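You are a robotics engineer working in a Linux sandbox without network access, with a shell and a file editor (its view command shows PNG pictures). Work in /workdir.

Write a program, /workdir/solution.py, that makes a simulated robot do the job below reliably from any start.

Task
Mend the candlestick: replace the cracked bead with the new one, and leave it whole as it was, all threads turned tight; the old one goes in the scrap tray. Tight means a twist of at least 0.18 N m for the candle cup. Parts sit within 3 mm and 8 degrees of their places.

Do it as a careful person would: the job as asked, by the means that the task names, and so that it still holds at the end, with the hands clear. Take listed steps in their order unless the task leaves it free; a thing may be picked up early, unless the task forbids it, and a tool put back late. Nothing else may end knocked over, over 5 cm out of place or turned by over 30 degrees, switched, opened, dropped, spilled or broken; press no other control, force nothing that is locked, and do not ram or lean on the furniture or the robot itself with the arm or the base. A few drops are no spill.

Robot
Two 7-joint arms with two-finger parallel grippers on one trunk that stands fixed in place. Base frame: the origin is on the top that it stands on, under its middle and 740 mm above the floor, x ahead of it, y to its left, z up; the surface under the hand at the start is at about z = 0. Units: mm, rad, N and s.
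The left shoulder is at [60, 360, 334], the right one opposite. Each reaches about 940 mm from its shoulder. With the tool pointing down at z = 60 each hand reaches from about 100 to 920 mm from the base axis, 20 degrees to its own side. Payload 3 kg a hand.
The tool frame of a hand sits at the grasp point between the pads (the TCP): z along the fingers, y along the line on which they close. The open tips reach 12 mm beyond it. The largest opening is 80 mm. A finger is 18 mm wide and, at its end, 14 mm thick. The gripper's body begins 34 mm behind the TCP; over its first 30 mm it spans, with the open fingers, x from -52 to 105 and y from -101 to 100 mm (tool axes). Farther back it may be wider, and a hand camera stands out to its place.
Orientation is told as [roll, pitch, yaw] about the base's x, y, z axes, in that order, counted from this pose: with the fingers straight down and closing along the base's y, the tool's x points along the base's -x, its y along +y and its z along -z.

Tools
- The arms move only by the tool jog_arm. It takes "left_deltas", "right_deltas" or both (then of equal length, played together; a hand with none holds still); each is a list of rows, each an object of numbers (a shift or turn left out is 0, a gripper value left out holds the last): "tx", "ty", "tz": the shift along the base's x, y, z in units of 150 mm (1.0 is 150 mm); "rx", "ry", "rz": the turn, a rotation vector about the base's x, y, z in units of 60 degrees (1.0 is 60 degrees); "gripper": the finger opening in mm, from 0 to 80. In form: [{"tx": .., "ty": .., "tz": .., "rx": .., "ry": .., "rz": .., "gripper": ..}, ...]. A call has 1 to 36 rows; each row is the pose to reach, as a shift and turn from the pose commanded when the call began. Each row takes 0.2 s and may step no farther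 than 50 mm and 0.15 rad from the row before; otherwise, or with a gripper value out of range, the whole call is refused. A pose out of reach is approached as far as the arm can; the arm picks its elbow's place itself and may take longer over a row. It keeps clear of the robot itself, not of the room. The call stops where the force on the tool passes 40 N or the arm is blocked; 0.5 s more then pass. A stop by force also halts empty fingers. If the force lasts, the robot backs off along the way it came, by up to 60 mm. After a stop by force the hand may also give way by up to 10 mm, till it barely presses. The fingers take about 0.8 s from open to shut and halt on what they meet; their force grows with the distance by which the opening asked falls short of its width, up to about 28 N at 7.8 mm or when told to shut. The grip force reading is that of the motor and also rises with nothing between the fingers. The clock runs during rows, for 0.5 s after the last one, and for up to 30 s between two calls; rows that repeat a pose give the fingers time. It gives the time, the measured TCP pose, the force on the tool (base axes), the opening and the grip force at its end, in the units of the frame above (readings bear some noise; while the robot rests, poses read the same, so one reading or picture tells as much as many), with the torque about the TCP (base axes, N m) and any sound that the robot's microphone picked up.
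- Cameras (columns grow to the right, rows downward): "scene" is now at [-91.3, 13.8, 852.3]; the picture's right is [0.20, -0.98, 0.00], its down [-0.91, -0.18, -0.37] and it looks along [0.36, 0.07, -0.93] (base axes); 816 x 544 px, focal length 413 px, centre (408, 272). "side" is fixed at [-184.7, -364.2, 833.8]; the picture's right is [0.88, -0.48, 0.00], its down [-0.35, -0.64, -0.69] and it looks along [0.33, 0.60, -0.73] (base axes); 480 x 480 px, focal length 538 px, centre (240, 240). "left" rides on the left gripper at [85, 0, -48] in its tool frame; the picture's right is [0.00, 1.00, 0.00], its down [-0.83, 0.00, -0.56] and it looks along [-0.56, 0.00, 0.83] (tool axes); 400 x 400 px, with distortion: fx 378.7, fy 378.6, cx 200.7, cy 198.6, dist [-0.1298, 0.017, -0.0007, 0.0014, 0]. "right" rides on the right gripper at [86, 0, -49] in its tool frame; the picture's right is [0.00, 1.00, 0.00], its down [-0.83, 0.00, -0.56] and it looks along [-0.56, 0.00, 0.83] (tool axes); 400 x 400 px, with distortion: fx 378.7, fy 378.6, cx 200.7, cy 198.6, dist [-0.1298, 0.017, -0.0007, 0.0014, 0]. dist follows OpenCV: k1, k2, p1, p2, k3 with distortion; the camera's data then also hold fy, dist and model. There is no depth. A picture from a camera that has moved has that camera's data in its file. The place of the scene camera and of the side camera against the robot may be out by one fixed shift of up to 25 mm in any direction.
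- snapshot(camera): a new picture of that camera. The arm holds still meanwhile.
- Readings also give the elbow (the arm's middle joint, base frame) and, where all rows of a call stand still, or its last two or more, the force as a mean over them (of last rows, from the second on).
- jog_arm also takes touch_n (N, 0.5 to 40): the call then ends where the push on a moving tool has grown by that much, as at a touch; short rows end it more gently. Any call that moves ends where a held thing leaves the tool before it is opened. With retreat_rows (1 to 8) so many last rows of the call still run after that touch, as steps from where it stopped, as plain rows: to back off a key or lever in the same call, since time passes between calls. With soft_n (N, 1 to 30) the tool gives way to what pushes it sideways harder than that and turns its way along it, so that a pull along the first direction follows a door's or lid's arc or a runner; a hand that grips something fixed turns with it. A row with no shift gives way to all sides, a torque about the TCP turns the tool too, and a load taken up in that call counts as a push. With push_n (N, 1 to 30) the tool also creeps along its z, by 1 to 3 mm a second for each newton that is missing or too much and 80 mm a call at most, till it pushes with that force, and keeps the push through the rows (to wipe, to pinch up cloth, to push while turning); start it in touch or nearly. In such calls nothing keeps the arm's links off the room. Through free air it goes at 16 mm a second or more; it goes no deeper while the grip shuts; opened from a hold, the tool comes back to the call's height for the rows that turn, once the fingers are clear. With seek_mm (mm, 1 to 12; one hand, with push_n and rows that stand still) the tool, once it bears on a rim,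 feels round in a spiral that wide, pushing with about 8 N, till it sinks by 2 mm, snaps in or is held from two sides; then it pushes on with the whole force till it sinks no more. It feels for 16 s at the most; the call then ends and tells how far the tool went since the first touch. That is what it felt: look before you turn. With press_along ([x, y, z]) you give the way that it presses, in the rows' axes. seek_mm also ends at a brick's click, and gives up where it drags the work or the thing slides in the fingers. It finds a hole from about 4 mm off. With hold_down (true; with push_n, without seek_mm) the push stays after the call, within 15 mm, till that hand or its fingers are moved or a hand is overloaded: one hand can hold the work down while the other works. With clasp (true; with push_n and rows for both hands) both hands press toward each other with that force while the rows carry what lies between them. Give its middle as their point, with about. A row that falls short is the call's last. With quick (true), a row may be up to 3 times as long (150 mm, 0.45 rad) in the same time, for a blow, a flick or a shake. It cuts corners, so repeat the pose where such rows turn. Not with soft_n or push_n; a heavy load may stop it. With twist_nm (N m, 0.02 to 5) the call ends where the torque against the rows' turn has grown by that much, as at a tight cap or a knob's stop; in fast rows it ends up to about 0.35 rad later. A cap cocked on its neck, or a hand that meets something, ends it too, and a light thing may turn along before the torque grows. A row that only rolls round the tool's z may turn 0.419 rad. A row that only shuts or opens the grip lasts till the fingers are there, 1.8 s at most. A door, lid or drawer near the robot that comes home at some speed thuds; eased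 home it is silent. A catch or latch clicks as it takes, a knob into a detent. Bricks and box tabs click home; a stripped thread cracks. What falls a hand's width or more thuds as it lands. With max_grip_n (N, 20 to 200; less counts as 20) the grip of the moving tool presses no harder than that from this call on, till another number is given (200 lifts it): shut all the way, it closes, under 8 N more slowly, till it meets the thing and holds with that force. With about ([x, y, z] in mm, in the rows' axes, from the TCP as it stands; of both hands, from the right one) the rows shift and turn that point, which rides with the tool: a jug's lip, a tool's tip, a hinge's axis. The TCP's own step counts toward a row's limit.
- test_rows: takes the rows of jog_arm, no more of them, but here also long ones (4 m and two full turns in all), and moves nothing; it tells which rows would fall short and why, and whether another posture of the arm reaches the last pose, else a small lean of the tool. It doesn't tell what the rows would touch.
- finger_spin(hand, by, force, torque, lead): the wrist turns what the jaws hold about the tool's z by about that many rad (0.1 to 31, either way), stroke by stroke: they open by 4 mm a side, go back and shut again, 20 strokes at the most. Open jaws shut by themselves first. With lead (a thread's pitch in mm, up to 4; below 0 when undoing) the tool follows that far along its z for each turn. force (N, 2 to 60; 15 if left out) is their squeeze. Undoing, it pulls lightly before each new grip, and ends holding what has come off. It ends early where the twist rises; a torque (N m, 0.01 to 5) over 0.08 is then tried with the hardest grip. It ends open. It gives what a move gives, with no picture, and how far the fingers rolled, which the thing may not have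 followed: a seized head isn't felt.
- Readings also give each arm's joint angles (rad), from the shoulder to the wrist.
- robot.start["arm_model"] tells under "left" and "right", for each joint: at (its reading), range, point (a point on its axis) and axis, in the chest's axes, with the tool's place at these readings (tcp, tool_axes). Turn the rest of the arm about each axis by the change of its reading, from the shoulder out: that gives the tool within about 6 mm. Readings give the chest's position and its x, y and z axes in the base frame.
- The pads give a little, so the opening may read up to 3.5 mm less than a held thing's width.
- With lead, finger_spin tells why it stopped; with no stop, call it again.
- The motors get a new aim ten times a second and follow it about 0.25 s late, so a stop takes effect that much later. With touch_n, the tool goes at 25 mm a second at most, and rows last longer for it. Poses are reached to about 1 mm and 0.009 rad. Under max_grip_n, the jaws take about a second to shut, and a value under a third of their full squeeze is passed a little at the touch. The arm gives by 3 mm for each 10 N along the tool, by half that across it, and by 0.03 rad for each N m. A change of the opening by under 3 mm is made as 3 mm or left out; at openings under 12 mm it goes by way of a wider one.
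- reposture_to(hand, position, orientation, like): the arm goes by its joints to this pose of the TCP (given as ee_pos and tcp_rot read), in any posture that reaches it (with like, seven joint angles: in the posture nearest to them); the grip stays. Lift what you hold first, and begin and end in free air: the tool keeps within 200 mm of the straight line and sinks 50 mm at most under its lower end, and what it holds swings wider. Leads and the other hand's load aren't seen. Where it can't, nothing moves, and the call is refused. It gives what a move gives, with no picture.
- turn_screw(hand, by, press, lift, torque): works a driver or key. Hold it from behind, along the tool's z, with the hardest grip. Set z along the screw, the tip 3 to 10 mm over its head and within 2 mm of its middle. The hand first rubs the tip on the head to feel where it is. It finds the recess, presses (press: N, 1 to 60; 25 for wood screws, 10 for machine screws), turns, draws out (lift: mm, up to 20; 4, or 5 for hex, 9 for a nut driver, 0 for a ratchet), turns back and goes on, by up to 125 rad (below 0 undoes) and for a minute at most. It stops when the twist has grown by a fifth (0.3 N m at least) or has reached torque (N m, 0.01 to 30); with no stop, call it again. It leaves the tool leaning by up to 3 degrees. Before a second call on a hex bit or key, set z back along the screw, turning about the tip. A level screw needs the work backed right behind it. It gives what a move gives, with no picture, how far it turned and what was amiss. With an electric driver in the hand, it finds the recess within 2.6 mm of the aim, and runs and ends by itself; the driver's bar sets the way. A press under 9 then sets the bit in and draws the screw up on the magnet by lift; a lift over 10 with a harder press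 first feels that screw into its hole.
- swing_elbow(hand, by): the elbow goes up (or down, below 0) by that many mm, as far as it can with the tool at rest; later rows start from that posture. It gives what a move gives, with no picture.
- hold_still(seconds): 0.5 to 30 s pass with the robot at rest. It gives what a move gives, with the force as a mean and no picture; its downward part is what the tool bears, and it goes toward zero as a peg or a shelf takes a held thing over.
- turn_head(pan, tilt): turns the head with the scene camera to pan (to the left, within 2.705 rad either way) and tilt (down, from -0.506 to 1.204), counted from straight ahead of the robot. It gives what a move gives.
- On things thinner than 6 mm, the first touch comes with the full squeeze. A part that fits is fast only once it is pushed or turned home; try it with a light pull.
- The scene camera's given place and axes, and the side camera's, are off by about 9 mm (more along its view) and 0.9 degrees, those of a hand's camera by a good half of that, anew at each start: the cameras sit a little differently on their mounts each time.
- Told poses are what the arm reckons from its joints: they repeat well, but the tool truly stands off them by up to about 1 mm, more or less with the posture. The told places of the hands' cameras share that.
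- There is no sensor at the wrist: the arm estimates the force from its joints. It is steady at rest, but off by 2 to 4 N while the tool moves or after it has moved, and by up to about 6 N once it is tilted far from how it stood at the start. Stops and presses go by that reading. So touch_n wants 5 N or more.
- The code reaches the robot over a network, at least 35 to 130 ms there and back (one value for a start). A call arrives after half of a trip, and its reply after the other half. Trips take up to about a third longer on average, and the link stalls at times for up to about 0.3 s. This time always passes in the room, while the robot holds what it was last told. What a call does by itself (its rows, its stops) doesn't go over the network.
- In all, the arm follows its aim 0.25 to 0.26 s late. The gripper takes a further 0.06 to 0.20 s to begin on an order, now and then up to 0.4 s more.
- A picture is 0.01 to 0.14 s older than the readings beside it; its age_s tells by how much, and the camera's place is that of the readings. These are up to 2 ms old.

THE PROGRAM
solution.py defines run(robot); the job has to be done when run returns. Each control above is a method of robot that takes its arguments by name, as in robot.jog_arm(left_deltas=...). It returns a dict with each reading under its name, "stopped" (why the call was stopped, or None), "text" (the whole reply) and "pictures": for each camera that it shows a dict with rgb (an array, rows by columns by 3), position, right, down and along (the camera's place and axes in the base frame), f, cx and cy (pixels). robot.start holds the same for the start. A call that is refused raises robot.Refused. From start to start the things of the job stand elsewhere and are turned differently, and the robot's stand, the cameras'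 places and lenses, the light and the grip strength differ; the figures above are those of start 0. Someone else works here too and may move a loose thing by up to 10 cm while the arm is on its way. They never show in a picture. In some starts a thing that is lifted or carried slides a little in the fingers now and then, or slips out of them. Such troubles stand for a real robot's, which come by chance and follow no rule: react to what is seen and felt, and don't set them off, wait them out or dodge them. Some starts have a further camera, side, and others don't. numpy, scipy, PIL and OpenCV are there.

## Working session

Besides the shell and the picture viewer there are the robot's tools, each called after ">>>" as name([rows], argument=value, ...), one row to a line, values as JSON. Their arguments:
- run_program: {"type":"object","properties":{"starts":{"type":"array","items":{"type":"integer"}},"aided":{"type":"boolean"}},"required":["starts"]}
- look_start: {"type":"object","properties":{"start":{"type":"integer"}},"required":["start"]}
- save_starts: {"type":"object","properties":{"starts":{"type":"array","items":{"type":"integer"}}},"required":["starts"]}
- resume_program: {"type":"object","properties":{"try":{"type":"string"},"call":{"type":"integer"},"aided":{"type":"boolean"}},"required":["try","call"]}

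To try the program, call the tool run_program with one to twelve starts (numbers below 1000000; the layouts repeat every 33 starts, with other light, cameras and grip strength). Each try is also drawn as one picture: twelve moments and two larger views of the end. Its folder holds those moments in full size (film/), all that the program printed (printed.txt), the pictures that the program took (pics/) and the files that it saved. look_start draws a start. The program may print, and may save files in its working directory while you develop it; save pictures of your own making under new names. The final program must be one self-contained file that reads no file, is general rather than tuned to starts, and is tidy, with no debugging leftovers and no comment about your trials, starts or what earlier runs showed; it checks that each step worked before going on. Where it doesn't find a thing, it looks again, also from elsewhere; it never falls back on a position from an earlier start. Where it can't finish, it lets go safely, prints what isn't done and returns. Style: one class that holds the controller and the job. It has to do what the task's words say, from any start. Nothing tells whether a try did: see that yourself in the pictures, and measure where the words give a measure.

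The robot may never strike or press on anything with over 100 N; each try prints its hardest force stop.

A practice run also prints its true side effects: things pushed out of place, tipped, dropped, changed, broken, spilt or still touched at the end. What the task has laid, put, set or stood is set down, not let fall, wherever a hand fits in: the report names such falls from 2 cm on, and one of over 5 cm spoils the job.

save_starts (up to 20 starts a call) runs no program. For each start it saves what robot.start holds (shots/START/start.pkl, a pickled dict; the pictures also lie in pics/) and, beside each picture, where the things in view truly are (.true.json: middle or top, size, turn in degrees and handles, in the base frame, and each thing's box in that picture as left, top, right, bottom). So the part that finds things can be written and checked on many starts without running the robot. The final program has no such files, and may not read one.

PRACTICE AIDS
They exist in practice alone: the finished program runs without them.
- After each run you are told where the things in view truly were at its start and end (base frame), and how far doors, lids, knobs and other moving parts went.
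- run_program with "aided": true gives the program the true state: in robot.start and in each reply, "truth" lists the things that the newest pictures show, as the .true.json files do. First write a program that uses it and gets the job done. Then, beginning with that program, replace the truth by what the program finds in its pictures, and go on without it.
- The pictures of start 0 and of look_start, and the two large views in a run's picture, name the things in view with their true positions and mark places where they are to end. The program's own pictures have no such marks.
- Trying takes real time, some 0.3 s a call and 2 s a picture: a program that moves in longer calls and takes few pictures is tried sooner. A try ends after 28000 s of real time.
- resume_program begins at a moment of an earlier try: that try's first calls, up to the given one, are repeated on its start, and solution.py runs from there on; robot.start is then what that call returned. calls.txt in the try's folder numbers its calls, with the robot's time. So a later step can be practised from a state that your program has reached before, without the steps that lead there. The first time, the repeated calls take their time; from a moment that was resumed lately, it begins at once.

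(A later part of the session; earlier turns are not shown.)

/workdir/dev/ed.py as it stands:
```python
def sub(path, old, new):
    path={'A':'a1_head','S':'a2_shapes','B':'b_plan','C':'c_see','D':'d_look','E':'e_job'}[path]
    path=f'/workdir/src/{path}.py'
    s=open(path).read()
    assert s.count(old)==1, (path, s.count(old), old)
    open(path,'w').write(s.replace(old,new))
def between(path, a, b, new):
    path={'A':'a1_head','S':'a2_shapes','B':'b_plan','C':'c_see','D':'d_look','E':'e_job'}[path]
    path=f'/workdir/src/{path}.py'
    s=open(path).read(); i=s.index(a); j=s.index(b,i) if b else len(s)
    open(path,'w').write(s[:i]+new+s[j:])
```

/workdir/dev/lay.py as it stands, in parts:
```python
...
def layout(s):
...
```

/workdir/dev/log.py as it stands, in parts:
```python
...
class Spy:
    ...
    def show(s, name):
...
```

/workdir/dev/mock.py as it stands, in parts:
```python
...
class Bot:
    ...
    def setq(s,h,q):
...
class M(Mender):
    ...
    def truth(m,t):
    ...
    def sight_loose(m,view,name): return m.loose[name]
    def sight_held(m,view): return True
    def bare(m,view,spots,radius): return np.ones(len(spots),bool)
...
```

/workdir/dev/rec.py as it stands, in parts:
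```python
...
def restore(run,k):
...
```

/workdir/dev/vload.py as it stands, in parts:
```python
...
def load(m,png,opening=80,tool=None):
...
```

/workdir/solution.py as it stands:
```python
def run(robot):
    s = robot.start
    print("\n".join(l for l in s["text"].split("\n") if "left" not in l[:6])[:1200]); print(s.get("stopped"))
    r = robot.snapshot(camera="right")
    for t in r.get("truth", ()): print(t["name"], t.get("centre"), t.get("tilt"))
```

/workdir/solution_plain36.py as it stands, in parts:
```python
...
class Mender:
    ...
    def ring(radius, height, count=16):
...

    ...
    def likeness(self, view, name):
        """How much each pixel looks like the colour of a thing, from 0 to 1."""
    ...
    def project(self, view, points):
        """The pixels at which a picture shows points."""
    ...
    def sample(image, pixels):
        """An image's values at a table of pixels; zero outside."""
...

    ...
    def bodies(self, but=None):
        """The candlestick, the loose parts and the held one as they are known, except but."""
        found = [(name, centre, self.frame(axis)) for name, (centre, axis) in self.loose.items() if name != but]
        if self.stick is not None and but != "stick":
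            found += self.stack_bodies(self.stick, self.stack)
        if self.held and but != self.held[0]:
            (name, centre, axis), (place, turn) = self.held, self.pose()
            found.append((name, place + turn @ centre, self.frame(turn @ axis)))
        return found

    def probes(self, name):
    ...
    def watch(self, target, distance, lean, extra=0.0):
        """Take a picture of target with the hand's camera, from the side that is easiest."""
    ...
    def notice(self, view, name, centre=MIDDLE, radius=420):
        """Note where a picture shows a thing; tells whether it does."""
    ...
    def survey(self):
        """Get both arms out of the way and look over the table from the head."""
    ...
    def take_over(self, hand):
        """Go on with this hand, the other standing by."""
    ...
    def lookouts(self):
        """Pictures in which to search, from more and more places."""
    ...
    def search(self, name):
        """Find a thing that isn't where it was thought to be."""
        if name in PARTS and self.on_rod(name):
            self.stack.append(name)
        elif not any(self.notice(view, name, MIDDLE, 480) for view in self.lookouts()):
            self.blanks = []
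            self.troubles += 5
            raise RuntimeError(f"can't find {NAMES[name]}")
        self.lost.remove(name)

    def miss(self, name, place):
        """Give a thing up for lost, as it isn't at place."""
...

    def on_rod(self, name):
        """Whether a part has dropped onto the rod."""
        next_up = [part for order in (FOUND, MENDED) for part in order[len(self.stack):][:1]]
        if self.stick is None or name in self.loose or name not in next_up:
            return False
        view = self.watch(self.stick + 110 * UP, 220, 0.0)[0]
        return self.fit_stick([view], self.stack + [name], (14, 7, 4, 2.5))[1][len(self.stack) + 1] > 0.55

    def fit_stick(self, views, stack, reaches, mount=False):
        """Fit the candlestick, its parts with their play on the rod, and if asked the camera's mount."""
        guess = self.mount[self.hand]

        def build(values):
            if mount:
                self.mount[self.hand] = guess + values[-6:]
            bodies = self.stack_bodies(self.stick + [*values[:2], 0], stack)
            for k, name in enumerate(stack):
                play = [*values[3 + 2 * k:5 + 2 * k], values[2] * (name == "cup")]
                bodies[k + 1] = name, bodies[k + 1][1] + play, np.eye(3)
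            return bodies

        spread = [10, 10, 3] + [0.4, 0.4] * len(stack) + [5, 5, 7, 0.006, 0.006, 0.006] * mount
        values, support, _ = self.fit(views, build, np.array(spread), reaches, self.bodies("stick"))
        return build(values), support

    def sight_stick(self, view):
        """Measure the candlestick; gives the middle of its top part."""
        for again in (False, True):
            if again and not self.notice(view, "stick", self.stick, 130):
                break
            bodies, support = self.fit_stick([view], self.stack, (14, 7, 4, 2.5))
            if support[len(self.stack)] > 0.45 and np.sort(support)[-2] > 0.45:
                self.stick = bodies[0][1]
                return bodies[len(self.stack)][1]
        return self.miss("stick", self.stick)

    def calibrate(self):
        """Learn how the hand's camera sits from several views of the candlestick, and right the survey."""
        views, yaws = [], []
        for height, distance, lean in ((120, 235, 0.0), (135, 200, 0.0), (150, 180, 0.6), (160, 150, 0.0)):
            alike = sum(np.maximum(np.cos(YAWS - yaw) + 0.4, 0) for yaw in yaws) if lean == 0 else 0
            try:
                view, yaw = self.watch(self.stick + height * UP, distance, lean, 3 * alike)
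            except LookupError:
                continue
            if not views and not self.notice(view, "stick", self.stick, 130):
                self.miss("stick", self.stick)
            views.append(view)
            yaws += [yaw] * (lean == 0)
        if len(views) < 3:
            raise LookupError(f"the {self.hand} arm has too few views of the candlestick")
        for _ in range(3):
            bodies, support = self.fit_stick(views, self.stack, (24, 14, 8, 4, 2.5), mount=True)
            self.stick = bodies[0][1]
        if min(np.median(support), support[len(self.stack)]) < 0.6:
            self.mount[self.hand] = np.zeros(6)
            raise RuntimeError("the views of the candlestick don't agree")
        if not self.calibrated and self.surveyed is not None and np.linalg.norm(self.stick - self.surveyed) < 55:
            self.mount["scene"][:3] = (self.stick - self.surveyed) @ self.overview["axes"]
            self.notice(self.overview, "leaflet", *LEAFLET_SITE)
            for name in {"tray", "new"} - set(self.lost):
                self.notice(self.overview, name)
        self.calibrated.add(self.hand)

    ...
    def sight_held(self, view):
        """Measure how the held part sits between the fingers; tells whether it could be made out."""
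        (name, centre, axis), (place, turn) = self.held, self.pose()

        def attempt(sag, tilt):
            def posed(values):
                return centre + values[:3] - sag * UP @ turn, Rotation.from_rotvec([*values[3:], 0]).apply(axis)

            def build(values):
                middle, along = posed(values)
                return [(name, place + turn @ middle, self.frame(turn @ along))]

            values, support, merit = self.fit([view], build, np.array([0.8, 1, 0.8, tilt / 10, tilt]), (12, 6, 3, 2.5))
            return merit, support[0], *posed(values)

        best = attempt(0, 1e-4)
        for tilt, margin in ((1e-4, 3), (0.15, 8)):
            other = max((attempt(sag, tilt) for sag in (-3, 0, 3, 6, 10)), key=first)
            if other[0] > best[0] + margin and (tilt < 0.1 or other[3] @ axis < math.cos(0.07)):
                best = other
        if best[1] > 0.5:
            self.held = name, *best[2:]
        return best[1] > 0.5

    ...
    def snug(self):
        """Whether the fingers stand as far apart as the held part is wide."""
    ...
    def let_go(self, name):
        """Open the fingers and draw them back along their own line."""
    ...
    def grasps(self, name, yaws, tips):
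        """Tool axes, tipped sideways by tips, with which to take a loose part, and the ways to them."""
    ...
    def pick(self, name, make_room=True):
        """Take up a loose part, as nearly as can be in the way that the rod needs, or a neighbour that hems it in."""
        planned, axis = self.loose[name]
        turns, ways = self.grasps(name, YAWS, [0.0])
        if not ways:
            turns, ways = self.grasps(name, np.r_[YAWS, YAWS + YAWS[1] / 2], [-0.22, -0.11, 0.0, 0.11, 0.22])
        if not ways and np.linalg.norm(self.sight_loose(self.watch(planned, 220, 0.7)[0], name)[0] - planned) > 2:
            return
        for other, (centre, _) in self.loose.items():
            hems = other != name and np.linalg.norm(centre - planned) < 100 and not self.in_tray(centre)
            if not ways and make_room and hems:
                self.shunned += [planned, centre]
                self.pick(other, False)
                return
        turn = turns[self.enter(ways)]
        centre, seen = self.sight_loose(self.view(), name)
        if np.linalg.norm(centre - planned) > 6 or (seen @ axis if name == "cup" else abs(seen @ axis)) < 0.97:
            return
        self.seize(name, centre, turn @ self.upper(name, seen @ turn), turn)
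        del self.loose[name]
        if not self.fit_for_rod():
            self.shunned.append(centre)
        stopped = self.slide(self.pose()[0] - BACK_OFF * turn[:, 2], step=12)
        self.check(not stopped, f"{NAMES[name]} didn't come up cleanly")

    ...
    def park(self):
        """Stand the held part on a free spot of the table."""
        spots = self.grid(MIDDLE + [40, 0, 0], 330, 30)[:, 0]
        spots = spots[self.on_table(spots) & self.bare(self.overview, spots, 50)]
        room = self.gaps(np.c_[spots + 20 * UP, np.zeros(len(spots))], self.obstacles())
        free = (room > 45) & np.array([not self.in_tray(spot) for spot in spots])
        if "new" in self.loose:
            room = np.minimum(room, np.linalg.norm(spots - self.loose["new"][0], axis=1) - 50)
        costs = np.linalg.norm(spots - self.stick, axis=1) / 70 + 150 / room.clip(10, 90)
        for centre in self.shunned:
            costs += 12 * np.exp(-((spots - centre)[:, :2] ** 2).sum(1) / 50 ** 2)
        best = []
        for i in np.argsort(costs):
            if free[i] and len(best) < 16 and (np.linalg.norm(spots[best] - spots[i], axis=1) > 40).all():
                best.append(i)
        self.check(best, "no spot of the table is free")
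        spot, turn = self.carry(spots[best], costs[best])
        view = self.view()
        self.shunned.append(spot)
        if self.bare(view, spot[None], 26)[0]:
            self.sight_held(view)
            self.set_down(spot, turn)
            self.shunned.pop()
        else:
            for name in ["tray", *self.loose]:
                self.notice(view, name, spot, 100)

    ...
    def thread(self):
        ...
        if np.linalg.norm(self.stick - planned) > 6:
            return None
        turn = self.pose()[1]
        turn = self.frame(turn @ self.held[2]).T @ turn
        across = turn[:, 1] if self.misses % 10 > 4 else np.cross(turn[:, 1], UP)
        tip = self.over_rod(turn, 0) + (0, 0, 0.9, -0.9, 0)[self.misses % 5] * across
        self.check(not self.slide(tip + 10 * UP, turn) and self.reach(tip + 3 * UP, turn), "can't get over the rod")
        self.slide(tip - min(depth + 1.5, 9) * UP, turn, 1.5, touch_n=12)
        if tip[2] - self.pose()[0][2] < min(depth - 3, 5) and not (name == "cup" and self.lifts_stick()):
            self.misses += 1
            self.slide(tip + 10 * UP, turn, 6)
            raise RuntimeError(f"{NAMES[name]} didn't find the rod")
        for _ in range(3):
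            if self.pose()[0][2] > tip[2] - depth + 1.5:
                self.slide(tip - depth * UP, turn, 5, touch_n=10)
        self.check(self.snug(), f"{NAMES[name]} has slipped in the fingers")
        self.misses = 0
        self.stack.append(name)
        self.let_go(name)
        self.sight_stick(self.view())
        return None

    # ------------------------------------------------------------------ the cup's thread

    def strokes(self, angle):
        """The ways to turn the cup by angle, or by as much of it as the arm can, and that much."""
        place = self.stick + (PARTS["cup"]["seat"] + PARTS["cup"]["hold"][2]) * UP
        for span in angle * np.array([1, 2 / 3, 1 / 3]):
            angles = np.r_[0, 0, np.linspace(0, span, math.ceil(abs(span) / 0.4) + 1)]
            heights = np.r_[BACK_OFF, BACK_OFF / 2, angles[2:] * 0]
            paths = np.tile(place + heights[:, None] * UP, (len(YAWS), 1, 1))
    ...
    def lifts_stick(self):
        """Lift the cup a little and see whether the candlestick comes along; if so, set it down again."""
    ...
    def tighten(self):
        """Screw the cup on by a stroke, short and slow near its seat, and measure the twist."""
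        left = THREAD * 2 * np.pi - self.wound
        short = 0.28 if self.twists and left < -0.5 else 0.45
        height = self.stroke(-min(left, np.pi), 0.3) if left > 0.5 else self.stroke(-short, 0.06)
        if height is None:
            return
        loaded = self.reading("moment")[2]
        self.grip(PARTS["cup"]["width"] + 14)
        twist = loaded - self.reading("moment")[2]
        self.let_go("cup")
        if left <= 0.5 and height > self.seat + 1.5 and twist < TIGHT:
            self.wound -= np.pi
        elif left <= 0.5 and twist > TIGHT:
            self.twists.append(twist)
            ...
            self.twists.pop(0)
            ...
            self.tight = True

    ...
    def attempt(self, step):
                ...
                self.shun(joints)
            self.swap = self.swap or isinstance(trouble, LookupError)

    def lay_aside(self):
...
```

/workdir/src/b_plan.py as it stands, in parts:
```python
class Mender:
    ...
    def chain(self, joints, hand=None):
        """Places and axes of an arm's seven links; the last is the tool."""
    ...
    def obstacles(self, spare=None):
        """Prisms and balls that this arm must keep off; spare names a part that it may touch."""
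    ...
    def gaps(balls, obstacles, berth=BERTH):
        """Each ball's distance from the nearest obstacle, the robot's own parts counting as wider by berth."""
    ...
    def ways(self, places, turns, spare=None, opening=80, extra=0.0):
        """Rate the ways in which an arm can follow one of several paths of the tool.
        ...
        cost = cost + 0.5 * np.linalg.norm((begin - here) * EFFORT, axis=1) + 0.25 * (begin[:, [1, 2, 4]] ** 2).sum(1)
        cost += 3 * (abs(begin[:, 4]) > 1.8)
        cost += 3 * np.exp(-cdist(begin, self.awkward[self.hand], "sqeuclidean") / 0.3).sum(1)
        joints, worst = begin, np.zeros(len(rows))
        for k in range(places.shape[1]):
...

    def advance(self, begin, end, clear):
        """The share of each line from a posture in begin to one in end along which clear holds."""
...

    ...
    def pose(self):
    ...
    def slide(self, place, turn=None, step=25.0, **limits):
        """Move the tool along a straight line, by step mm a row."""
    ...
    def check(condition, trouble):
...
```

```bash
cd /workdir; cp -r src src_ctx9; python3 - <<'E'
import sys; sys.path.insert(0,'dev')
from ed import *
sub('D','''        (name, centre, axis), (place, turn) = self.held, self.pose()

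        def attempt(sag, tilt):''','''        (name, centre, axis), (place, turn) = self.held, self.pose()
        view = dict(view, blinds=[])

        def attempt(sag, tilt):''')
sub('D','((1e-4, 3), (0.15, 8))','((1e-4, 6), (0.15, 8))')
between('D','    def sight_stick(self, view):','    def calibrate(self):','''    def sees_through(self, view, middle):
        """Whether the colour of the part under the top one shows where that one's middle should be."""
        if len(self.stack) < 2:
            return False
        top = PARTS[self.stack[-1]]
        pixels = self.project(view, middle + self.ring(0.6 * top["radius"], 0.3 * top["height"]))[None]
        under, own = (self.sample(self.likeness(view, name), pixels).mean() for name in self.stack[-2:])
        return under > own + 0.3

    def top_part(self, view):
        """Measure the candlestick; gives the middle of its top part, or None where that doesn't show."""
        for again in (False, True):
            if again and not self.notice(view, "stick", self.stick, 130):
                break
            bodies, support = self.fit_stick([view], self.stack, (14, 7, 4, 2.5))
            middle = bodies[len(self.stack)][1]
            if min(support[len(self.stack)], np.sort(support)[-2]) > 0.45 and not self.sees_through(view, middle):
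                self.stick = bodies[0][1]
                return middle
        return None

    def sight_stick(self, view):
        """The middle of the candlestick's top part; gives the candlestick up for lost if it doesn't show."""
        middle = self.top_part(view)
        return self.miss("stick", self.stick) if middle is None else middle

    def joins_stack(self, view, name):
        """Count a part as being on the rod if a picture shows it there; tells whether it does."""
        self.stack.append(name)
        if self.top_part(view) is None:
            self.stack.pop()
        return name in self.stack

''')
between('D','    def on_rod(self, name):','    def fit_stick(','''    def on_rod(self, name):
        """Look whether a lost part has dropped onto the rod."""
        next_up = [part for order in (FOUND, MENDED) for part in order[len(self.stack):][:1]]
        if self.stick is None or name in self.loose or name not in next_up:
            return False
        return self.joins_stack(self.watch(self.stick + 110 * UP, 220, 0.0)[0], name)

''')
sub('D','''        if name in PARTS and self.on_rod(name):
            self.stack.append(name)
        elif not any(self.notice(view, name, MIDDLE, 480) for view in self.lookouts()):
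''','''        if not self.on_rod(name) and not any(self.notice(view, name, MIDDLE, 480) for view in self.lookouts()):
''')
between('E','''        if tip[2] - self.pose()[0][2] < min(depth - 3, 5)''','''    # ------------------------------------------------------------------ the cup's thread''','''        on_tip = tip[2] - self.pose()[0][2] > min(depth - 3, 5) or (name == "cup" and self.lifts_stick())
        for _ in range(3):
            if on_tip and self.pose()[0][2] > tip[2] - depth + 1.5:
                self.slide(tip - depth * UP, turn, 5, touch_n=10)
        if not on_tip or self.pose()[0][2] > tip[2] - depth + 12:
            self.misses += 1
            self.slide(tip + 10 * UP, turn, 6)
            raise RuntimeError(f"{NAMES[name]} didn't go down the rod")
        self.check(self.snug(), f"{NAMES[name]} has slipped in the fingers")
        self.misses = 0
        self.let_go(name)
        if not self.joins_stack(self.view(), name):
            self.miss(name, self.stick)
        return None

''')
sub('E','short = 0.28 if','short = 0.22 if')
E
cd dev; cat > t45.py <<'E'
from rec import *
def collect(d):
    out=[]
    try: recs=pickle.load(open(d,'rb'))
    except Exception: return out
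    log=open(d[:-8]+'log.txt').read().split('\n') if os.path.exists(d[:-8]+'log.txt') else []
    for i,l in enumerate(log):
        if l.startswith('   stick '):
            k=[int(x.split('picture')[1].split()[0]) for x in log[max(0,i-12):i] if '] picture' in x]
            if not k: continue
            m,v=restore(recs,k[-1])
            if len(m.stack)<2 or m.stick is None: continue
            mid=np.array(eval(l.split('top ')[1].split(' true')[0]))
            top=PARTS[m.stack[-1]]
            pixels = m.project(v, mid + m.ring(0.6 * top["radius"], 0.3 * top["height"]))[None]
            under, own = (m.sample(m.likeness(v, name), pixels).mean() for name in m.stack[-2:])
            nxt=None
            if not m.held and len(m.stack)<5:
                n=MENDED[len(m.stack)]; top=PARTS[n]
                pixels = m.project(v, np.array([*mid[:2],top['seat']]) + m.ring(0.6 * top["radius"], 0.3 * top["height"]))[None]
                nxt=n,*(m.sample(m.likeness(v, name), pixels).mean() for name in (m.stack[-1],n))
            out.append((d.split('/')[-2],k[-1],m.stack[-1],bool(m.held),under,own,nxt))
    return out
from multiprocessing import Pool
D=[d for d in sorted(glob.glob('/workdir/runs/0[23]*/data.pkl')) if int(d.split('/')[-2][:3])>=28]
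A=sum(Pool(2).map(collect,D),[])
for n in ('cracked','new','flat','small','cup'):
    for h in (0,1):
        x=np.array([a[4]-a[5] for a in A if a[2]==n and a[3]==h])
        if len(x): print(n,h,len(x),np.percentile(x,[0,50,99,100]).round(2))
for n in ('flat','small','cup'):
    x=np.array([a[6][1]-a[6][2] for a in A if a[6] and a[6][0]==n]); print('absent',n,len(x),np.percentile(x,[0,5,25,50,100]).round(2))
print([a for a in A if a[4]-a[5]>.1])
E
OMP_NUM_THREADS=1 timeout 560 python3 t45.py
```

```text
cracked 0 50 [-0.85 -0.72 -0.57 -0.57]
new 0 47 [-0.95 -0.82 -0.7  -0.7 ]
new 1 45 [-0.97 -0.91 -0.79 -0.78]
flat 0 96 [-0.97 -0.76 -0.31 -0.25]
flat 1 51 [-0.94 -0.74 -0.44 -0.41]
small 0 97 [-0.99 -0.95 -0.86 -0.83]
small 1 43 [-0.95 -0.86 -0.8  -0.8 ]
cup 0 963 [-0.79 -0.55 -0.38 -0.35]
absent flat 97 [0.44 0.52 0.6  0.69 0.97]
absent small 96 [0.21 0.37 0.62 0.73 0.96]
absent cup 97 [0.27 0.41 0.46 0.51 0.95]
[]
```

```bash
cd /workdir; python3 - <<'E'
import sys; sys.path.insert(0,'dev')
from ed import *
sub('D','return under > own + 0.3','return under > own')
sub('B','''        cost += 3 * np.exp(-cdist(begin, self.awkward[self.hand], "sqeuclidean") / 0.3).sum(1)
''','''        cost += 3 * (abs(begin[:, 4]) > 1.8) + 3 * self.akin(begin, self.awkward[self.hand])
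''')
sub('B','''        cost += 3 * (abs(begin[:, 4]) > 1.8)
''','')
sub('B','''    def advance(self, begin, end, clear):''','''    def akin(self, postures, others):
        """For each posture, how many of the others are like it in their joints, plus how many in the tool's pose."""
        def tool(joints):
            places, turns = self.chain(joints)
            return np.c_[places[:, 6] / 40, turns[:, 6].reshape(-1, 9) / 0.3]

        pairs = (postures / 0.55, others / 0.55), (tool(postures), tool(others))
        return sum(np.exp(-cdist(*pair, "sqeuclidean")).sum(1) for pair in pairs)

    def advance(self, begin, end, clear):''')
sub('E','''        turns, ways = self.grasps(name, YAWS, [0.0])
        if not ways:
''','''        turns, ways = self.grasps(name, YAWS, [0.0])
        if not ways or self.akin(ways[0][2][None], self.awkward[self.hand]) > 1:
''')
sub('E','''            self.swap = self.swap or isinstance(trouble, LookupError)
''','''            self.swap = self.swap or isinstance(trouble, LookupError) or self.troubles % 8 == 0
''')
sub('E','''        costs = np.linalg.norm(spots - self.stick, axis=1) / 70 + 150 / room.clip(10, 90)
''','''        from_robot = self.gaps(balls, (FIXED, TRUNK))
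        costs = np.linalg.norm(spots - self.stick, axis=1) / 70 + 150 / room.clip(10, 90)
        costs += 400 / from_robot.clip(30, 130)
''')
sub('E','''        room = self.gaps(np.c_[spots + 20 * UP, np.zeros(len(spots))], self.obstacles())
''','''        balls = np.c_[spots + 20 * UP, np.zeros(len(spots))]
        room = self.gaps(balls, self.obstacles())
''')
sub('E','''        from_robot = self.gaps(balls, (FIXED, TRUNK))
''','')
sub('E','costs += 400 / from_robot.clip(30, 130)','costs += 400 / self.gaps(balls, (FIXED, TRUNK)).clip(30, 130)')
E
cd dev; sed -i 's/    def sight_held(m,view): return True/    def sight_held(m,view): return True\n    def sees_through(m,view,middle): return False/' mock.py; OMP_NUM_THREADS=1 timeout 570 python3 mock.py
```

```text
0 OK [265. 124.] [ 84. 128.] r calls 285 path 56 flips 0 limit 0 tr 0 17s 
1 OK [189.  42.] [247. -98.] r calls 283 path 48 flips 0 limit 0 tr 0 18s 
2 OK [  53. -144.] [268. -89.] l calls 285 path 55 flips 0 limit 0 tr 0 13s 
3 OK [264. -37.] [ 222. -159.] l calls 275 path 40 flips 0 limit 0 tr 0 17s 
4 OK [184. 111.] [155.  -8.] r calls 298 path 67 flips 0 limit 0 tr 0 14s 
5 OK [277. -24.] [185. 107.] l calls 275 path 44 flips 2 limit 0 tr 0 16s 
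6 OK [177. 141.] [18. 92.] r calls 302 path 71 flips 4 limit 0 tr 0 14s 
7 OK [215. 126.] [90. -3.] r calls 297 path 54 flips 0 limit 0 tr 0 17s 
8 OK [164. 241.] [91. 43.] r calls 464 path 42 flips 0 limit 0 tr 0 12s 
9 OK [100. 134.] [124.  26.] r calls 284 path 55 flips 0 limit 0 tr 0 13s 
10 OK [156. 127.] [108. -20.] r calls 296 path 64 flips 0 limit 0 tr 0 17s 
11 OK [237. -67.] [  45. -158.] l calls 277 path 43 flips 3 limit 0 tr 0 16s 
12 OK [169. 142.] [153.  13.] r calls 282 path 48 flips 0 limit 0 tr 0 12s 
13 OK [130. 146.] [181.   3.] r calls 281 path 49 flips 0 limit 0 tr 0 11s 
14 OK [238. -16.] [111. 109.] l calls 273 path 44 flips 0 limit 0 tr 0 15s 
15 OK [240. -79.] [109.  39.] l calls 279 path 43 flips 0 limit 0 tr 0 13s 
16 OK [ 50. 183.] [222. 125.] r calls 334 path 67 flips 0 limit 0 tr 0 13s 
17 OK [100. 157.] [129. -31.] r calls 284 path 52 flips 0 limit 0 tr 0 11s 
18 OK [ 91. 205.] [175.  48.] r calls 490 path 63 flips 0 limit 0 tr 1 10s take.le cali!l take.ri cali unsc*20 park take.sm park take.fl park take.cr scra pick.ne thre pick.fl thre pick.sm thre pick.cu thre tigh*20
19 OK [138.  25.] [ 39. -87.] r calls 285 path 52 flips 8 limit 0 tr 0 10s 
20 OK [122.   3.] [ 34. 154.] r calls 298 path 68 flips 0 limit 0 tr 0 11s 
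21 OK [127. 133.] [195.  21.] r calls 288 path 59 flips 0 limit 0 tr 0 10s 
22 OK [204. 142.] [231. -48.] r calls 278 path 43 flips 0 limit 0 tr 0 12s 
23 OK [194. 147.] [166. -47.] r calls 297 path 70 flips 0 limit 0 tr 0 13s 
24 OK [109. 109.] [239.  66.] r calls 292 path 62 flips 1 limit 0 tr 0 9s 
25 OK [226. 109.] [ 89. -62.] r calls 276 path 44 flips 0 limit 0 tr 0 10s 
26 OK [266.   6.] [133. -25.] r calls 275 path 41 flips 2 limit 0 tr 0 12s 
27 OK [  18. -173.] [108. -75.] l calls 295 path 58 flips 0 limit 0 tr 0 9s 
28 OK [257.  18.] [  67. -121.] r calls 272 path 40 flips 0 limit 0 tr 0 11s 
29 OK [127.  44.] [160. -84.] r calls 278 path 45 flips 0 limit 0 tr 0 12s 
30 OK [195. 108.] [  11. -120.] r calls 290 path 60 flips 5 limit 0 tr 0 11s 
31 OK [ 79. 165.] [210.  39.] r calls 297 path 57 flips 0 limit 0 tr 0 13s 
32 OK [164. 113.] [212.  -8.] r calls 284 path 58 flips 0 limit 0 tr 0 15s 
```

```bash
cd /workdir/dev; cat > t46.py <<'E'
from mock import *
def job(a):
    name,x,y=a
    b=Bot(24); m=b.m=M(b); m.truth(layout(24))
    for h in HANDS: b.setq(h,np.array(b.st[h+'_joint angles']))
    m.now=b.st
    with contextlib.redirect_stdout(io.StringIO()): m.survey()
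    m.loose={name:(np.array([x,y,PARTS[name]['height']/2]),UP)}; m.stick=np.array([300.,200,0]); m.tray=None
    out=''
    for h in HANDS:
        m.take_over(h)
        t,w=m.grasps(name,YAWS,[0.]); lvl=1
        if not w: t,w=m.grasps(name,np.r_[YAWS, YAWS + YAWS[1] / 2], [-0.22, -0.11, 0.0, 0.11, 0.22]); lvl=2
        out+=f' {h[0]}:'+(f'{lvl}/{w[0][0]:.0f}' if w else '--')
    return f'{name} r={math.hypot(x,y):.0f} a={math.degrees(math.atan2(y,x)):.0f}{out}'
from multiprocessing import Pool
J=[(n,r*math.cos(a),r*math.sin(a)) for n in ('cup','small') for r in (72,80,87,95,105) for a in np.radians([0,17,45,80,110])]
for i,s in enumerate(Pool(2).map(job,J)): print(s,end='\n' if i%5==4 else ' | ')
E
OMP_NUM_THREADS=1 timeout 570 python3 t46.py
```

```text
cup r=72 a=0 r:-- l:-- | cup r=72 a=17 r:-- l:-- | cup r=72 a=45 r:1/28 l:1/30 | cup r=72 a=80 r:1/27 l:2/34 | cup r=72 a=110 r:-- l:--
cup r=80 a=0 r:-- l:-- | cup r=80 a=17 r:-- l:-- | cup r=80 a=45 r:1/24 l:1/25 | cup r=80 a=80 r:1/26 l:1/35 | cup r=80 a=110 r:-- l:--
cup r=87 a=0 r:2/31 l:2/30 | cup r=87 a=17 r:2/24 l:2/24 | cup r=87 a=45 r:1/20 l:1/23 | cup r=87 a=80 r:1/20 l:1/26 | cup r=87 a=110 r:2/27 l:--
cup r=95 a=0 r:2/23 l:2/23 | cup r=95 a=17 r:2/21 l:2/22 | cup r=95 a=45 r:1/18 l:1/22 | cup r=95 a=80 r:1/20 l:1/23 | cup r=95 a=110 r:1/24 l:1/35
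cup r=105 a=0 r:1/24 l:1/24 | cup r=105 a=17 r:1/24 l:1/23 | cup r=105 a=45 r:1/16 l:1/21 | cup r=105 a=80 r:1/19 l:1/11 | cup r=105 a=110 r:1/22 l:2/32
small r=72 a=0 r:-- l:-- | small r=72 a=17 r:-- l:-- | small r=72 a=45 r:2/18 l:2/20 | small r=72 a=80 r:-- l:-- | small r=72 a=110 r:-- l:--
small r=80 a=0 r:-- l:-- | small r=80 a=17 r:-- l:-- | small r=80 a=45 r:2/5 l:2/9 | small r=80 a=80 r:2/8 l:2/25 | small r=80 a=110 r:-- l:--
small r=87 a=0 r:-- l:-- | small r=87 a=17 r:-- l:-- | small r=87 a=45 r:1/4 l:1/6 | small r=87 a=80 r:1/4 l:1/12 | small r=87 a=110 r:-- l:--
small r=95 a=0 r:2/20 l:2/20 | small r=95 a=17 r:2/7 l:2/6 | small r=95 a=45 r:1/3 l:1/4 | small r=95 a=80 r:1/4 l:1/10 | small r=95 a=110 r:2/7 l:--
small r=105 a=0 r:2/5 l:2/5 | small r=105 a=17 r:1/6 l:1/5 | small r=105 a=45 r:1/3 l:1/4 | small r=105 a=80 r:1/4 l:1/8 | small r=105 a=110 r:2/6 l:2/25
```

```bash
cd /workdir; awk 'length>120{print FILENAME": "FNR}' src/*.py; cat src/*.py dev/log.py > solution.py; python3 -c "import ast;ast.parse(open('solution.py').read())"
```

```text
(no output)
```

>>> run_program(starts=[123,129,134,135,136,137,138,139,140,141,142,143], aided=true)

```text
start 123: the program ran to its end; ended at 604 s after 366 calls; force stops 0; side effects: none; picture: runs/043_start123/film.png
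truly, at the start (base frame, mm): candlestick foot middle [109.0, 109.0, 81.0], turned -21.0 degrees; large bead middle [109.0, 109.0, 51.0], turned -21.0 degrees; bead middle [239.0, 66.0, 18.0], turned 79.0 degrees; flat bead middle [109.0, 109.0, 117.0], turned -21.0 degrees; small bead middle [109.0, 109.0, 140.0], turned -21.0 degrees; candle cup middle [109.0, 109.0, 173.0], turned -21.0 degrees; cracked bead middle [109.0, 109.0, 90.0], turned -21.0 degrees; scrap tray top [152.0, -147.0, 4.0], turned -82.0 degrees; candlestick leaflet middle [404.0, 1.0, 133.0], turned -88.0 degrees
truly, at the end (base frame, mm): candlestick foot middle [100.0, 118.0, 81.0], turned -38.0 degrees; large bead middle [100.0, 118.0, 51.0], turned -38.0 degrees; bead middle [99.0, 118.0, 90.0], turned -63.0 degrees; flat bead middle [99.0, 118.0, 117.0], turned -78.0 degrees; small bead middle [99.0, 118.0, 140.0], turned -39.0 degrees; candle cup middle [100.0, 118.0, 173.0], turned -70.0 degrees; cracked bead middle [153.0, -145.0, 22.0], turned 28.0 degrees; scrap tray top [152.0, -147.0, 4.0], turned -82.0 degrees
1 The candlestick is mended.

start 129: the program ran to its end; ended at 671 s after 438 calls; force stops 0; side effects: none; picture: runs/043_start129/film.png
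truly, at the start (base frame, mm): candlestick foot middle [195.0, 108.0, 81.0], turned -124.0 degrees; large bead middle [195.0, 108.0, 51.0], turned -124.0 degrees; bead middle [11.0, -120.0, 18.0], turned -49.0 degrees; flat bead middle [195.0, 108.0, 117.0], turned -124.0 degrees; small bead middle [195.0, 108.0, 140.0], turned -124.0 degrees; candle cup middle [195.0, 108.0, 173.0], turned -124.0 degrees; cracked bead middle [195.0, 108.0, 90.0], turned -124.0 degrees; scrap tray top [197.0, -53.0, 4.0], turned 2.0 degrees; candlestick leaflet middle [403.0, -97.0, 133.0], turned -86.0 degrees; scrap tray middle [197.0, -53.0, 12.0], turned 2.0 degrees
truly, at the end (base frame, mm): candlestick foot middle [198.0, 113.0, 81.0], turned -136.0 degrees; large bead middle [198.0, 113.0, 51.0], turned -136.0 degrees; bead middle [197.0, 114.0, 90.0], turned 30.0 degrees; flat bead middle [197.0, 113.0, 117.0], turned -150.0 degrees; small bead middle [197.0, 113.0, 140.0], turned -136.0 degrees; candle cup middle [198.0, 113.0, 173.0], turned -69.0 degrees; cracked bead middle [197.0, -52.0, 22.0], turned -62.0 degrees; scrap tray top [197.0, -53.0, 4.0], turned 2.0 degrees
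1 The candlestick is mended.

start 134: the program ran to its end; ended at 530 s after 332 calls; force stops 0; side effects: none; picture: runs/043_start134/film.png
truly, at the start (base frame, mm): candlestick foot middle [53.0, -144.0, 81.0], turned -59.0 degrees; large bead middle [53.0, -144.0, 51.0], turned -59.0 degrees; bead middle [268.0, -89.0, 18.0], turned -3.0 degrees; flat bead middle [53.0, -144.0, 117.0], turned -59.0 degrees; small bead middle [53.0, -144.0, 140.0], turned -59.0 degrees; candle cup middle [53.0, -144.0, 173.0], turned -59.0 degrees; cracked bead middle [53.0, -144.0, 90.0], turned -59.0 degrees; scrap tray top [230.0, -318.0, 4.0], turned -62.0 degrees; candlestick leaflet middle [427.0, -97.0, 133.0], turned -92.0 degrees
truly, at the end (base frame, mm): candlestick foot middle [50.0, -148.0, 81.0], turned -58.0 degrees; large bead middle [50.0, -148.0, 51.0], turned -58.0 degrees; bead middle [50.0, -148.0, 90.0], turned 157.0 degrees; flat bead middle [50.0, -149.0, 117.0], turned -58.0 degrees; small bead middle [50.0, -149.0, 140.0], turned -75.0 degrees; candle cup middle [50.0, -148.0, 173.0], turned 58.0 degrees; cracked bead middle [237.0, -313.0, 22.0], turned -28.0 degrees; scrap tray top [230.0, -318.0, 4.0], turned -62.0 degrees; scrap tray middle [230.0, -318.0, 12.0], turned -62.0 degrees
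1 The candlestick is mended.

start 135: the program ran to its end; ended at 509 s after 324 calls; force stops 0; side effects: none; picture: runs/043_start135/film.png
truly, at the start (base frame, mm): candlestick foot middle [264.0, -37.0, 81.0], turned -124.0 degrees; large bead middle [264.0, -37.0, 51.0], turned -124.0 degrees; bead middle [222.0, -159.0, 18.0], turned 121.0 degrees; flat bead middle [264.0, -37.0, 117.0], turned -124.0 degrees; small bead middle [264.0, -37.0, 140.0], turned -124.0 degrees; candle cup middle [264.0, -37.0, 173.0], turned -124.0 degrees; cracked bead middle [264.0, -37.0, 90.0], turned -124.0 degrees; scrap tray top [61.0, -137.0, 4.0], turned -71.0 degrees; candlestick leaflet middle [482.0, 93.0, 133.0], turned -81.0 degrees
truly, at the end (base frame, mm): candlestick foot middle [268.0, -37.0, 81.0], turned -130.0 degrees; large bead middle [268.0, -37.0, 51.0], turned -130.0 degrees; bead middle [268.0, -37.0, 90.0], turned 54.0 degrees; flat bead middle [268.0, -37.0, 117.0], turned -176.0 degrees; small bead middle [268.0, -37.0, 140.0], turned -72.0 degrees; candle cup middle [268.0, -37.0, 173.0], turned 34.0 degrees; cracked bead middle [58.0, -138.0, 22.0], turned -4.0 degrees; scrap tray top [61.0, -137.0, 4.0], turned -71.0 degrees
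1 The candlestick is mended.

start 136: the program ran to its end; ended at 617 s after 366 calls; force stops 0; side effects: none; picture: runs/043_start136/film.png
truly, at the start (base frame, mm): candlestick foot middle [184.0, 111.0, 81.0], turned -17.0 degrees; large bead middle [184.0, 111.0, 51.0], turned -17.0 degrees; bead middle [155.0, -8.0, 18.0], turned 24.0 degrees; flat bead middle [184.0, 111.0, 117.0], turned -17.0 degrees; small bead middle [184.0, 111.0, 140.0], turned -17.0 degrees; candle cup middle [184.0, 111.0, 173.0], turned -17.0 degrees; cracked bead middle [184.0, 111.0, 90.0], turned -17.0 degrees; scrap tray top [154.0, -183.0, 4.0], turned 67.0 degrees; candlestick leaflet middle [403.0, 108.0, 133.0], turned -102.0 degrees
truly, at the end (base frame, mm): candlestick foot middle [187.0, 117.0, 81.0], turned -28.0 degrees; large bead middle [186.0, 117.0, 51.0], turned -28.0 degrees; bead middle [187.0, 117.0, 90.0], turned -69.0 degrees; flat bead middle [186.0, 117.0, 117.0], turned -28.0 degrees; small bead middle [186.0, 116.0, 140.0], turned -36.0 degrees; candle cup middle [187.0, 117.0, 173.0], turned 65.0 degrees; cracked bead middle [152.0, -183.0, 22.0], turned -73.0 degrees; scrap tray top [154.0, -183.0, 4.0], turned 67.0 degrees
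1 The candlestick is mended.

start 137: the program ran to its end; ended at 530 s after 326 calls; force stops 0; side effects: none; picture: runs/043_start137/film.png
truly, at the start (base frame, mm): candlestick foot middle [277.0, -24.0, 81.0], turned -83.0 degrees; large bead middle [277.0, -24.0, 51.0], turned -83.0 degrees; bead middle [185.0, 107.0, 18.0], turned -81.0 degrees; flat bead middle [277.0, -24.0, 117.0], turned -83.0 degrees; small bead middle [277.0, -24.0, 140.0], turned -83.0 degrees; candle cup middle [277.0, -24.0, 173.0], turned -83.0 degrees; cracked bead middle [277.0, -24.0, 90.0], turned -83.0 degrees; scrap tray top [102.0, -164.0, 4.0], turned 177.0 degrees; candlestick leaflet middle [497.0, 57.0, 133.0], turned -88.0 degrees
truly, at the end (base frame, mm): candlestick foot middle [280.0, -29.0, 81.0], turned -92.0 degrees; large bead middle [280.0, -29.0, 51.0], turned -92.0 degrees; bead middle [280.0, -29.0, 90.0], turned 133.0 degrees; flat bead middle [280.0, -29.0, 117.0], turned -107.0 degrees; small bead middle [280.0, -29.0, 140.0], turned -77.0 degrees; candle cup middle [280.0, -29.0, 173.0], turned -45.0 degrees; cracked bead middle [101.0, -164.0, 22.0], turned 155.0 degrees; scrap tray top [102.0, -164.0, 4.0], turned 177.0 degrees
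1 The candlestick is mended.

start 138: the program ran to its end; ended at 696 s after 409 calls; force stops 0; side effects: none; picture: runs/043_start138/film.png
truly, at the start (base frame, mm): candlestick foot middle [177.0, 141.0, 81.0], turned -165.0 degrees; large bead middle [177.0, 141.0, 51.0], turned -165.0 degrees; bead middle [18.0, 92.0, 18.0], turned 170.0 degrees; flat bead middle [177.0, 141.0, 117.0], turned -165.0 degrees; small bead middle [177.0, 141.0, 140.0], turned -165.0 degrees; candle cup middle [177.0, 141.0, 173.0], turned -165.0 degrees; cracked bead middle [177.0, 141.0, 90.0], turned -165.0 degrees; scrap tray top [139.0, -86.0, 4.0], turned -5.0 degrees; candlestick leaflet middle [404.0, 216.0, 133.0], turned -99.0 degrees
truly, at the end (base frame, mm): candlestick foot middle [177.0, 146.0, 81.0], turned -170.0 degrees; large bead middle [177.0, 146.0, 51.0], turned -170.0 degrees; bead middle [176.0, 146.0, 90.0], turned 56.0 degrees; flat bead middle [176.0, 146.0, 117.0], turned -154.0 degrees; small bead middle [177.0, 146.0, 140.0], turned -176.0 degrees; candle cup middle [177.0, 146.0, 173.0], turned 124.0 degrees; cracked bead middle [140.0, -86.0, 22.0], turned 63.0 degrees; scrap tray top [139.0, -86.0, 4.0], turned -5.0 degrees; candlestick leaflet middle [404.0, 216.0, 133.0], turned -99.0 degrees
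1 The candlestick is mended.

start 139: the program ran to its end; ended at 552 s after 353 calls; force stops 0; side effects: none; picture: runs/043_start139/film.png
truly, at the start (base frame, mm): candlestick foot middle [215.0, 126.0, 81.0], turned -154.0 degrees; large bead middle [215.0, 126.0, 51.0], turned -154.0 degrees; bead middle [90.0, -3.0, 18.0], turned 27.0 degrees; flat bead middle [215.0, 126.0, 117.0], turned -154.0 degrees; small bead middle [215.0, 126.0, 140.0], turned -154.0 degrees; candle cup middle [215.0, 126.0, 173.0], turned -154.0 degrees; cracked bead middle [215.0, 126.0, 90.0], turned -154.0 degrees; scrap tray top [40.0, -154.0, 4.0], turned -58.0 degrees; candlestick leaflet middle [440.0, 206.0, 133.0], turned -87.0 degrees
truly, at the end (base frame, mm): candlestick foot middle [216.0, 133.0, 81.0], turned -166.0 degrees; large bead middle [216.0, 133.0, 51.0], turned -166.0 degrees; bead middle [216.0, 133.0, 90.0], turned 14.0 degrees; flat bead middle [216.0, 134.0, 117.0], turned 75.0 degrees; small bead middle [216.0, 134.0, 140.0], turned 165.0 degrees; candle cup middle [216.0, 133.0, 173.0], turned -46.0 degrees; cracked bead middle [38.0, -154.0, 22.0], turned -92.0 degrees; scrap tray top [40.0, -154.0, 4.0], turned -58.0 degrees; candlestick leaflet middle [440.0, 206.0, 133.0], turned -87.0 degrees
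1 The candlestick is mended.

start 140: the program ran to its end; ended at 810 s after 560 calls; force stops 0; side effects: none; picture: runs/043_start140/film.png
truly, at the start (base frame, mm): candlestick foot middle [164.0, 241.0, 81.0], turned -118.0 degrees; large bead middle [164.0, 241.0, 51.0], turned -118.0 degrees; bead middle [91.0, 43.0, 18.0], turned 16.0 degrees; flat bead middle [164.0, 241.0, 117.0], turned -118.0 degrees; small bead middle [164.0, 241.0, 140.0], turned -118.0 degrees; candle cup middle [164.0, 241.0, 173.0], turned -118.0 degrees; cracked bead middle [164.0, 241.0, 90.0], turned -118.0 degrees; scrap tray top [179.0, -139.0, 4.0], turned 116.0 degrees; candlestick leaflet middle [475.0, 83.0, 133.0], turned -78.0 degrees
truly, at the end (base frame, mm): candlestick foot middle [161.0, 245.0, 81.0], turned -125.0 degrees; large bead middle [161.0, 245.0, 51.0], turned -125.0 degrees; bead middle [161.0, 246.0, 90.0], turned -6.0 degrees; flat bead middle [161.0, 246.0, 117.0], turned -126.0 degrees; small bead middle [161.0, 246.0, 140.0], turned -110.0 degrees; candle cup middle [161.0, 245.0, 173.0], turned 38.0 degrees; cracked bead middle [178.0, -140.0, 22.0], turned -57.0 degrees; scrap tray top [179.0, -139.0, 4.0], turned 116.0 degrees
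1 Trouble: the small bead didn't go down the rod.
1 The candlestick is mended.

start 141: the program ran to its end; ended at 554 s after 340 calls; force stops 0; side effects: none; picture: runs/043_start141/film.png
truly, at the start (base frame, mm): candlestick foot middle [100.0, 134.0, 81.0], turned -60.0 degrees; large bead middle [100.0, 134.0, 51.0], turned -60.0 degrees; bead middle [124.0, 26.0, 18.0], turned -3.0 degrees; flat bead middle [100.0, 134.0, 117.0], turned -60.0 degrees; small bead middle [100.0, 134.0, 140.0], turned -60.0 degrees; candle cup middle [100.0, 134.0, 173.0], turned -60.0 degrees; cracked bead middle [100.0, 134.0, 90.0], turned -60.0 degrees; scrap tray top [58.0, -150.0, 4.0], turned -111.0 degrees; candlestick leaflet middle [437.0, 128.0, 133.0], turned -102.0 degrees
truly, at the end (base frame, mm): candlestick foot middle [98.0, 137.0, 81.0], turned -66.0 degrees; large bead middle [98.0, 137.0, 51.0], turned -66.0 degrees; bead middle [98.0, 137.0, 90.0], turned 35.0 degrees; flat bead middle [98.0, 136.0, 117.0], turned -65.0 degrees; small bead middle [98.0, 136.0, 140.0], turned -83.0 degrees; candle cup middle [98.0, 137.0, 173.0], turned 81.0 degrees; cracked bead middle [56.0, -148.0, 22.0], turned -59.0 degrees; scrap tray top [58.0, -150.0, 4.0], turned -111.0 degrees
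1 The candlestick is mended.

start 142: the program ran to its end; ended at 705 s after 430 calls; force stops 0; side effects: none; picture: runs/043_start142/film.png
truly, at the start (base frame, mm): candlestick foot middle [156.0, 127.0, 81.0], turned -58.0 degrees; large bead middle [156.0, 127.0, 51.0], turned -58.0 degrees; bead middle [108.0, -20.0, 18.0], turned 134.0 degrees; flat bead middle [156.0, 127.0, 117.0], turned -58.0 degrees; small bead middle [156.0, 127.0, 140.0], turned -58.0 degrees; candle cup middle [156.0, 127.0, 173.0], turned -58.0 degrees; cracked bead middle [156.0, 127.0, 90.0], turned -58.0 degrees; scrap tray top [144.0, -161.0, 4.0], turned -58.0 degrees; candlestick leaflet middle [374.0, 209.0, 133.0], turned -94.0 degrees
truly, at the end (base frame, mm): candlestick foot middle [153.0, 141.0, 81.0], turned -75.0 degrees; large bead middle [153.0, 141.0, 51.0], turned -75.0 degrees; bead middle [153.0, 141.0, 90.0], turned 46.0 degrees; flat bead middle [153.0, 141.0, 117.0], turned 59.0 degrees; small bead middle [152.0, 141.0, 140.0], turned -83.0 degrees; candle cup middle [153.0, 141.0, 173.0], turned -110.0 degrees; cracked bead middle [142.0, -162.0, 22.0], turned -99.0 degrees; scrap tray top [144.0, -161.0, 4.0], turned -58.0 degrees; candlestick leaflet middle [374.0, 209.0, 133.0], turned -94.0 degrees
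1 The candlestick is mended.

start 143: the program ran to its end; ended at 543 s after 334 calls; force stops 0; side effects: none; picture: runs/043_start143/film.png
truly, at the start (base frame, mm): candlestick foot middle [237.0, -67.0, 81.0], turned -139.0 degrees; large bead middle [237.0, -67.0, 51.0], turned -139.0 degrees; bead middle [45.0, -158.0, 18.0], turned -17.0 degrees; flat bead middle [237.0, -67.0, 117.0], turned -139.0 degrees; small bead middle [237.0, -67.0, 140.0], turned -139.0 degrees; candle cup middle [237.0, -67.0, 173.0], turned -139.0 degrees; cracked bead middle [237.0, -67.0, 90.0], turned -139.0 degrees; scrap tray top [211.0, -224.0, 4.0], turned -9.0 degrees; candlestick leaflet middle [505.0, -84.0, 133.0], turned -89.0 degrees
truly, at the end (base frame, mm): candlestick foot middle [239.0, -72.0, 81.0], turned -151.0 degrees; large bead middle [239.0, -72.0, 51.0], turned -151.0 degrees; bead middle [239.0, -72.0, 90.0], turned -89.0 degrees; flat bead middle [239.0, -72.0, 117.0], turned 165.0 degrees; small bead middle [239.0, -72.0, 140.0], turned -143.0 degrees; candle cup middle [239.0, -72.0, 173.0], turned 26.0 degrees; cracked bead middle [212.0, -225.0, 22.0], turned 12.0 degrees; scrap tray top [211.0, -224.0, 4.0], turned -9.0 degrees; scrap tray middle [211.0, -224.0, 12.0], turned -9.0 degrees
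1 The candlestick is mended.
```

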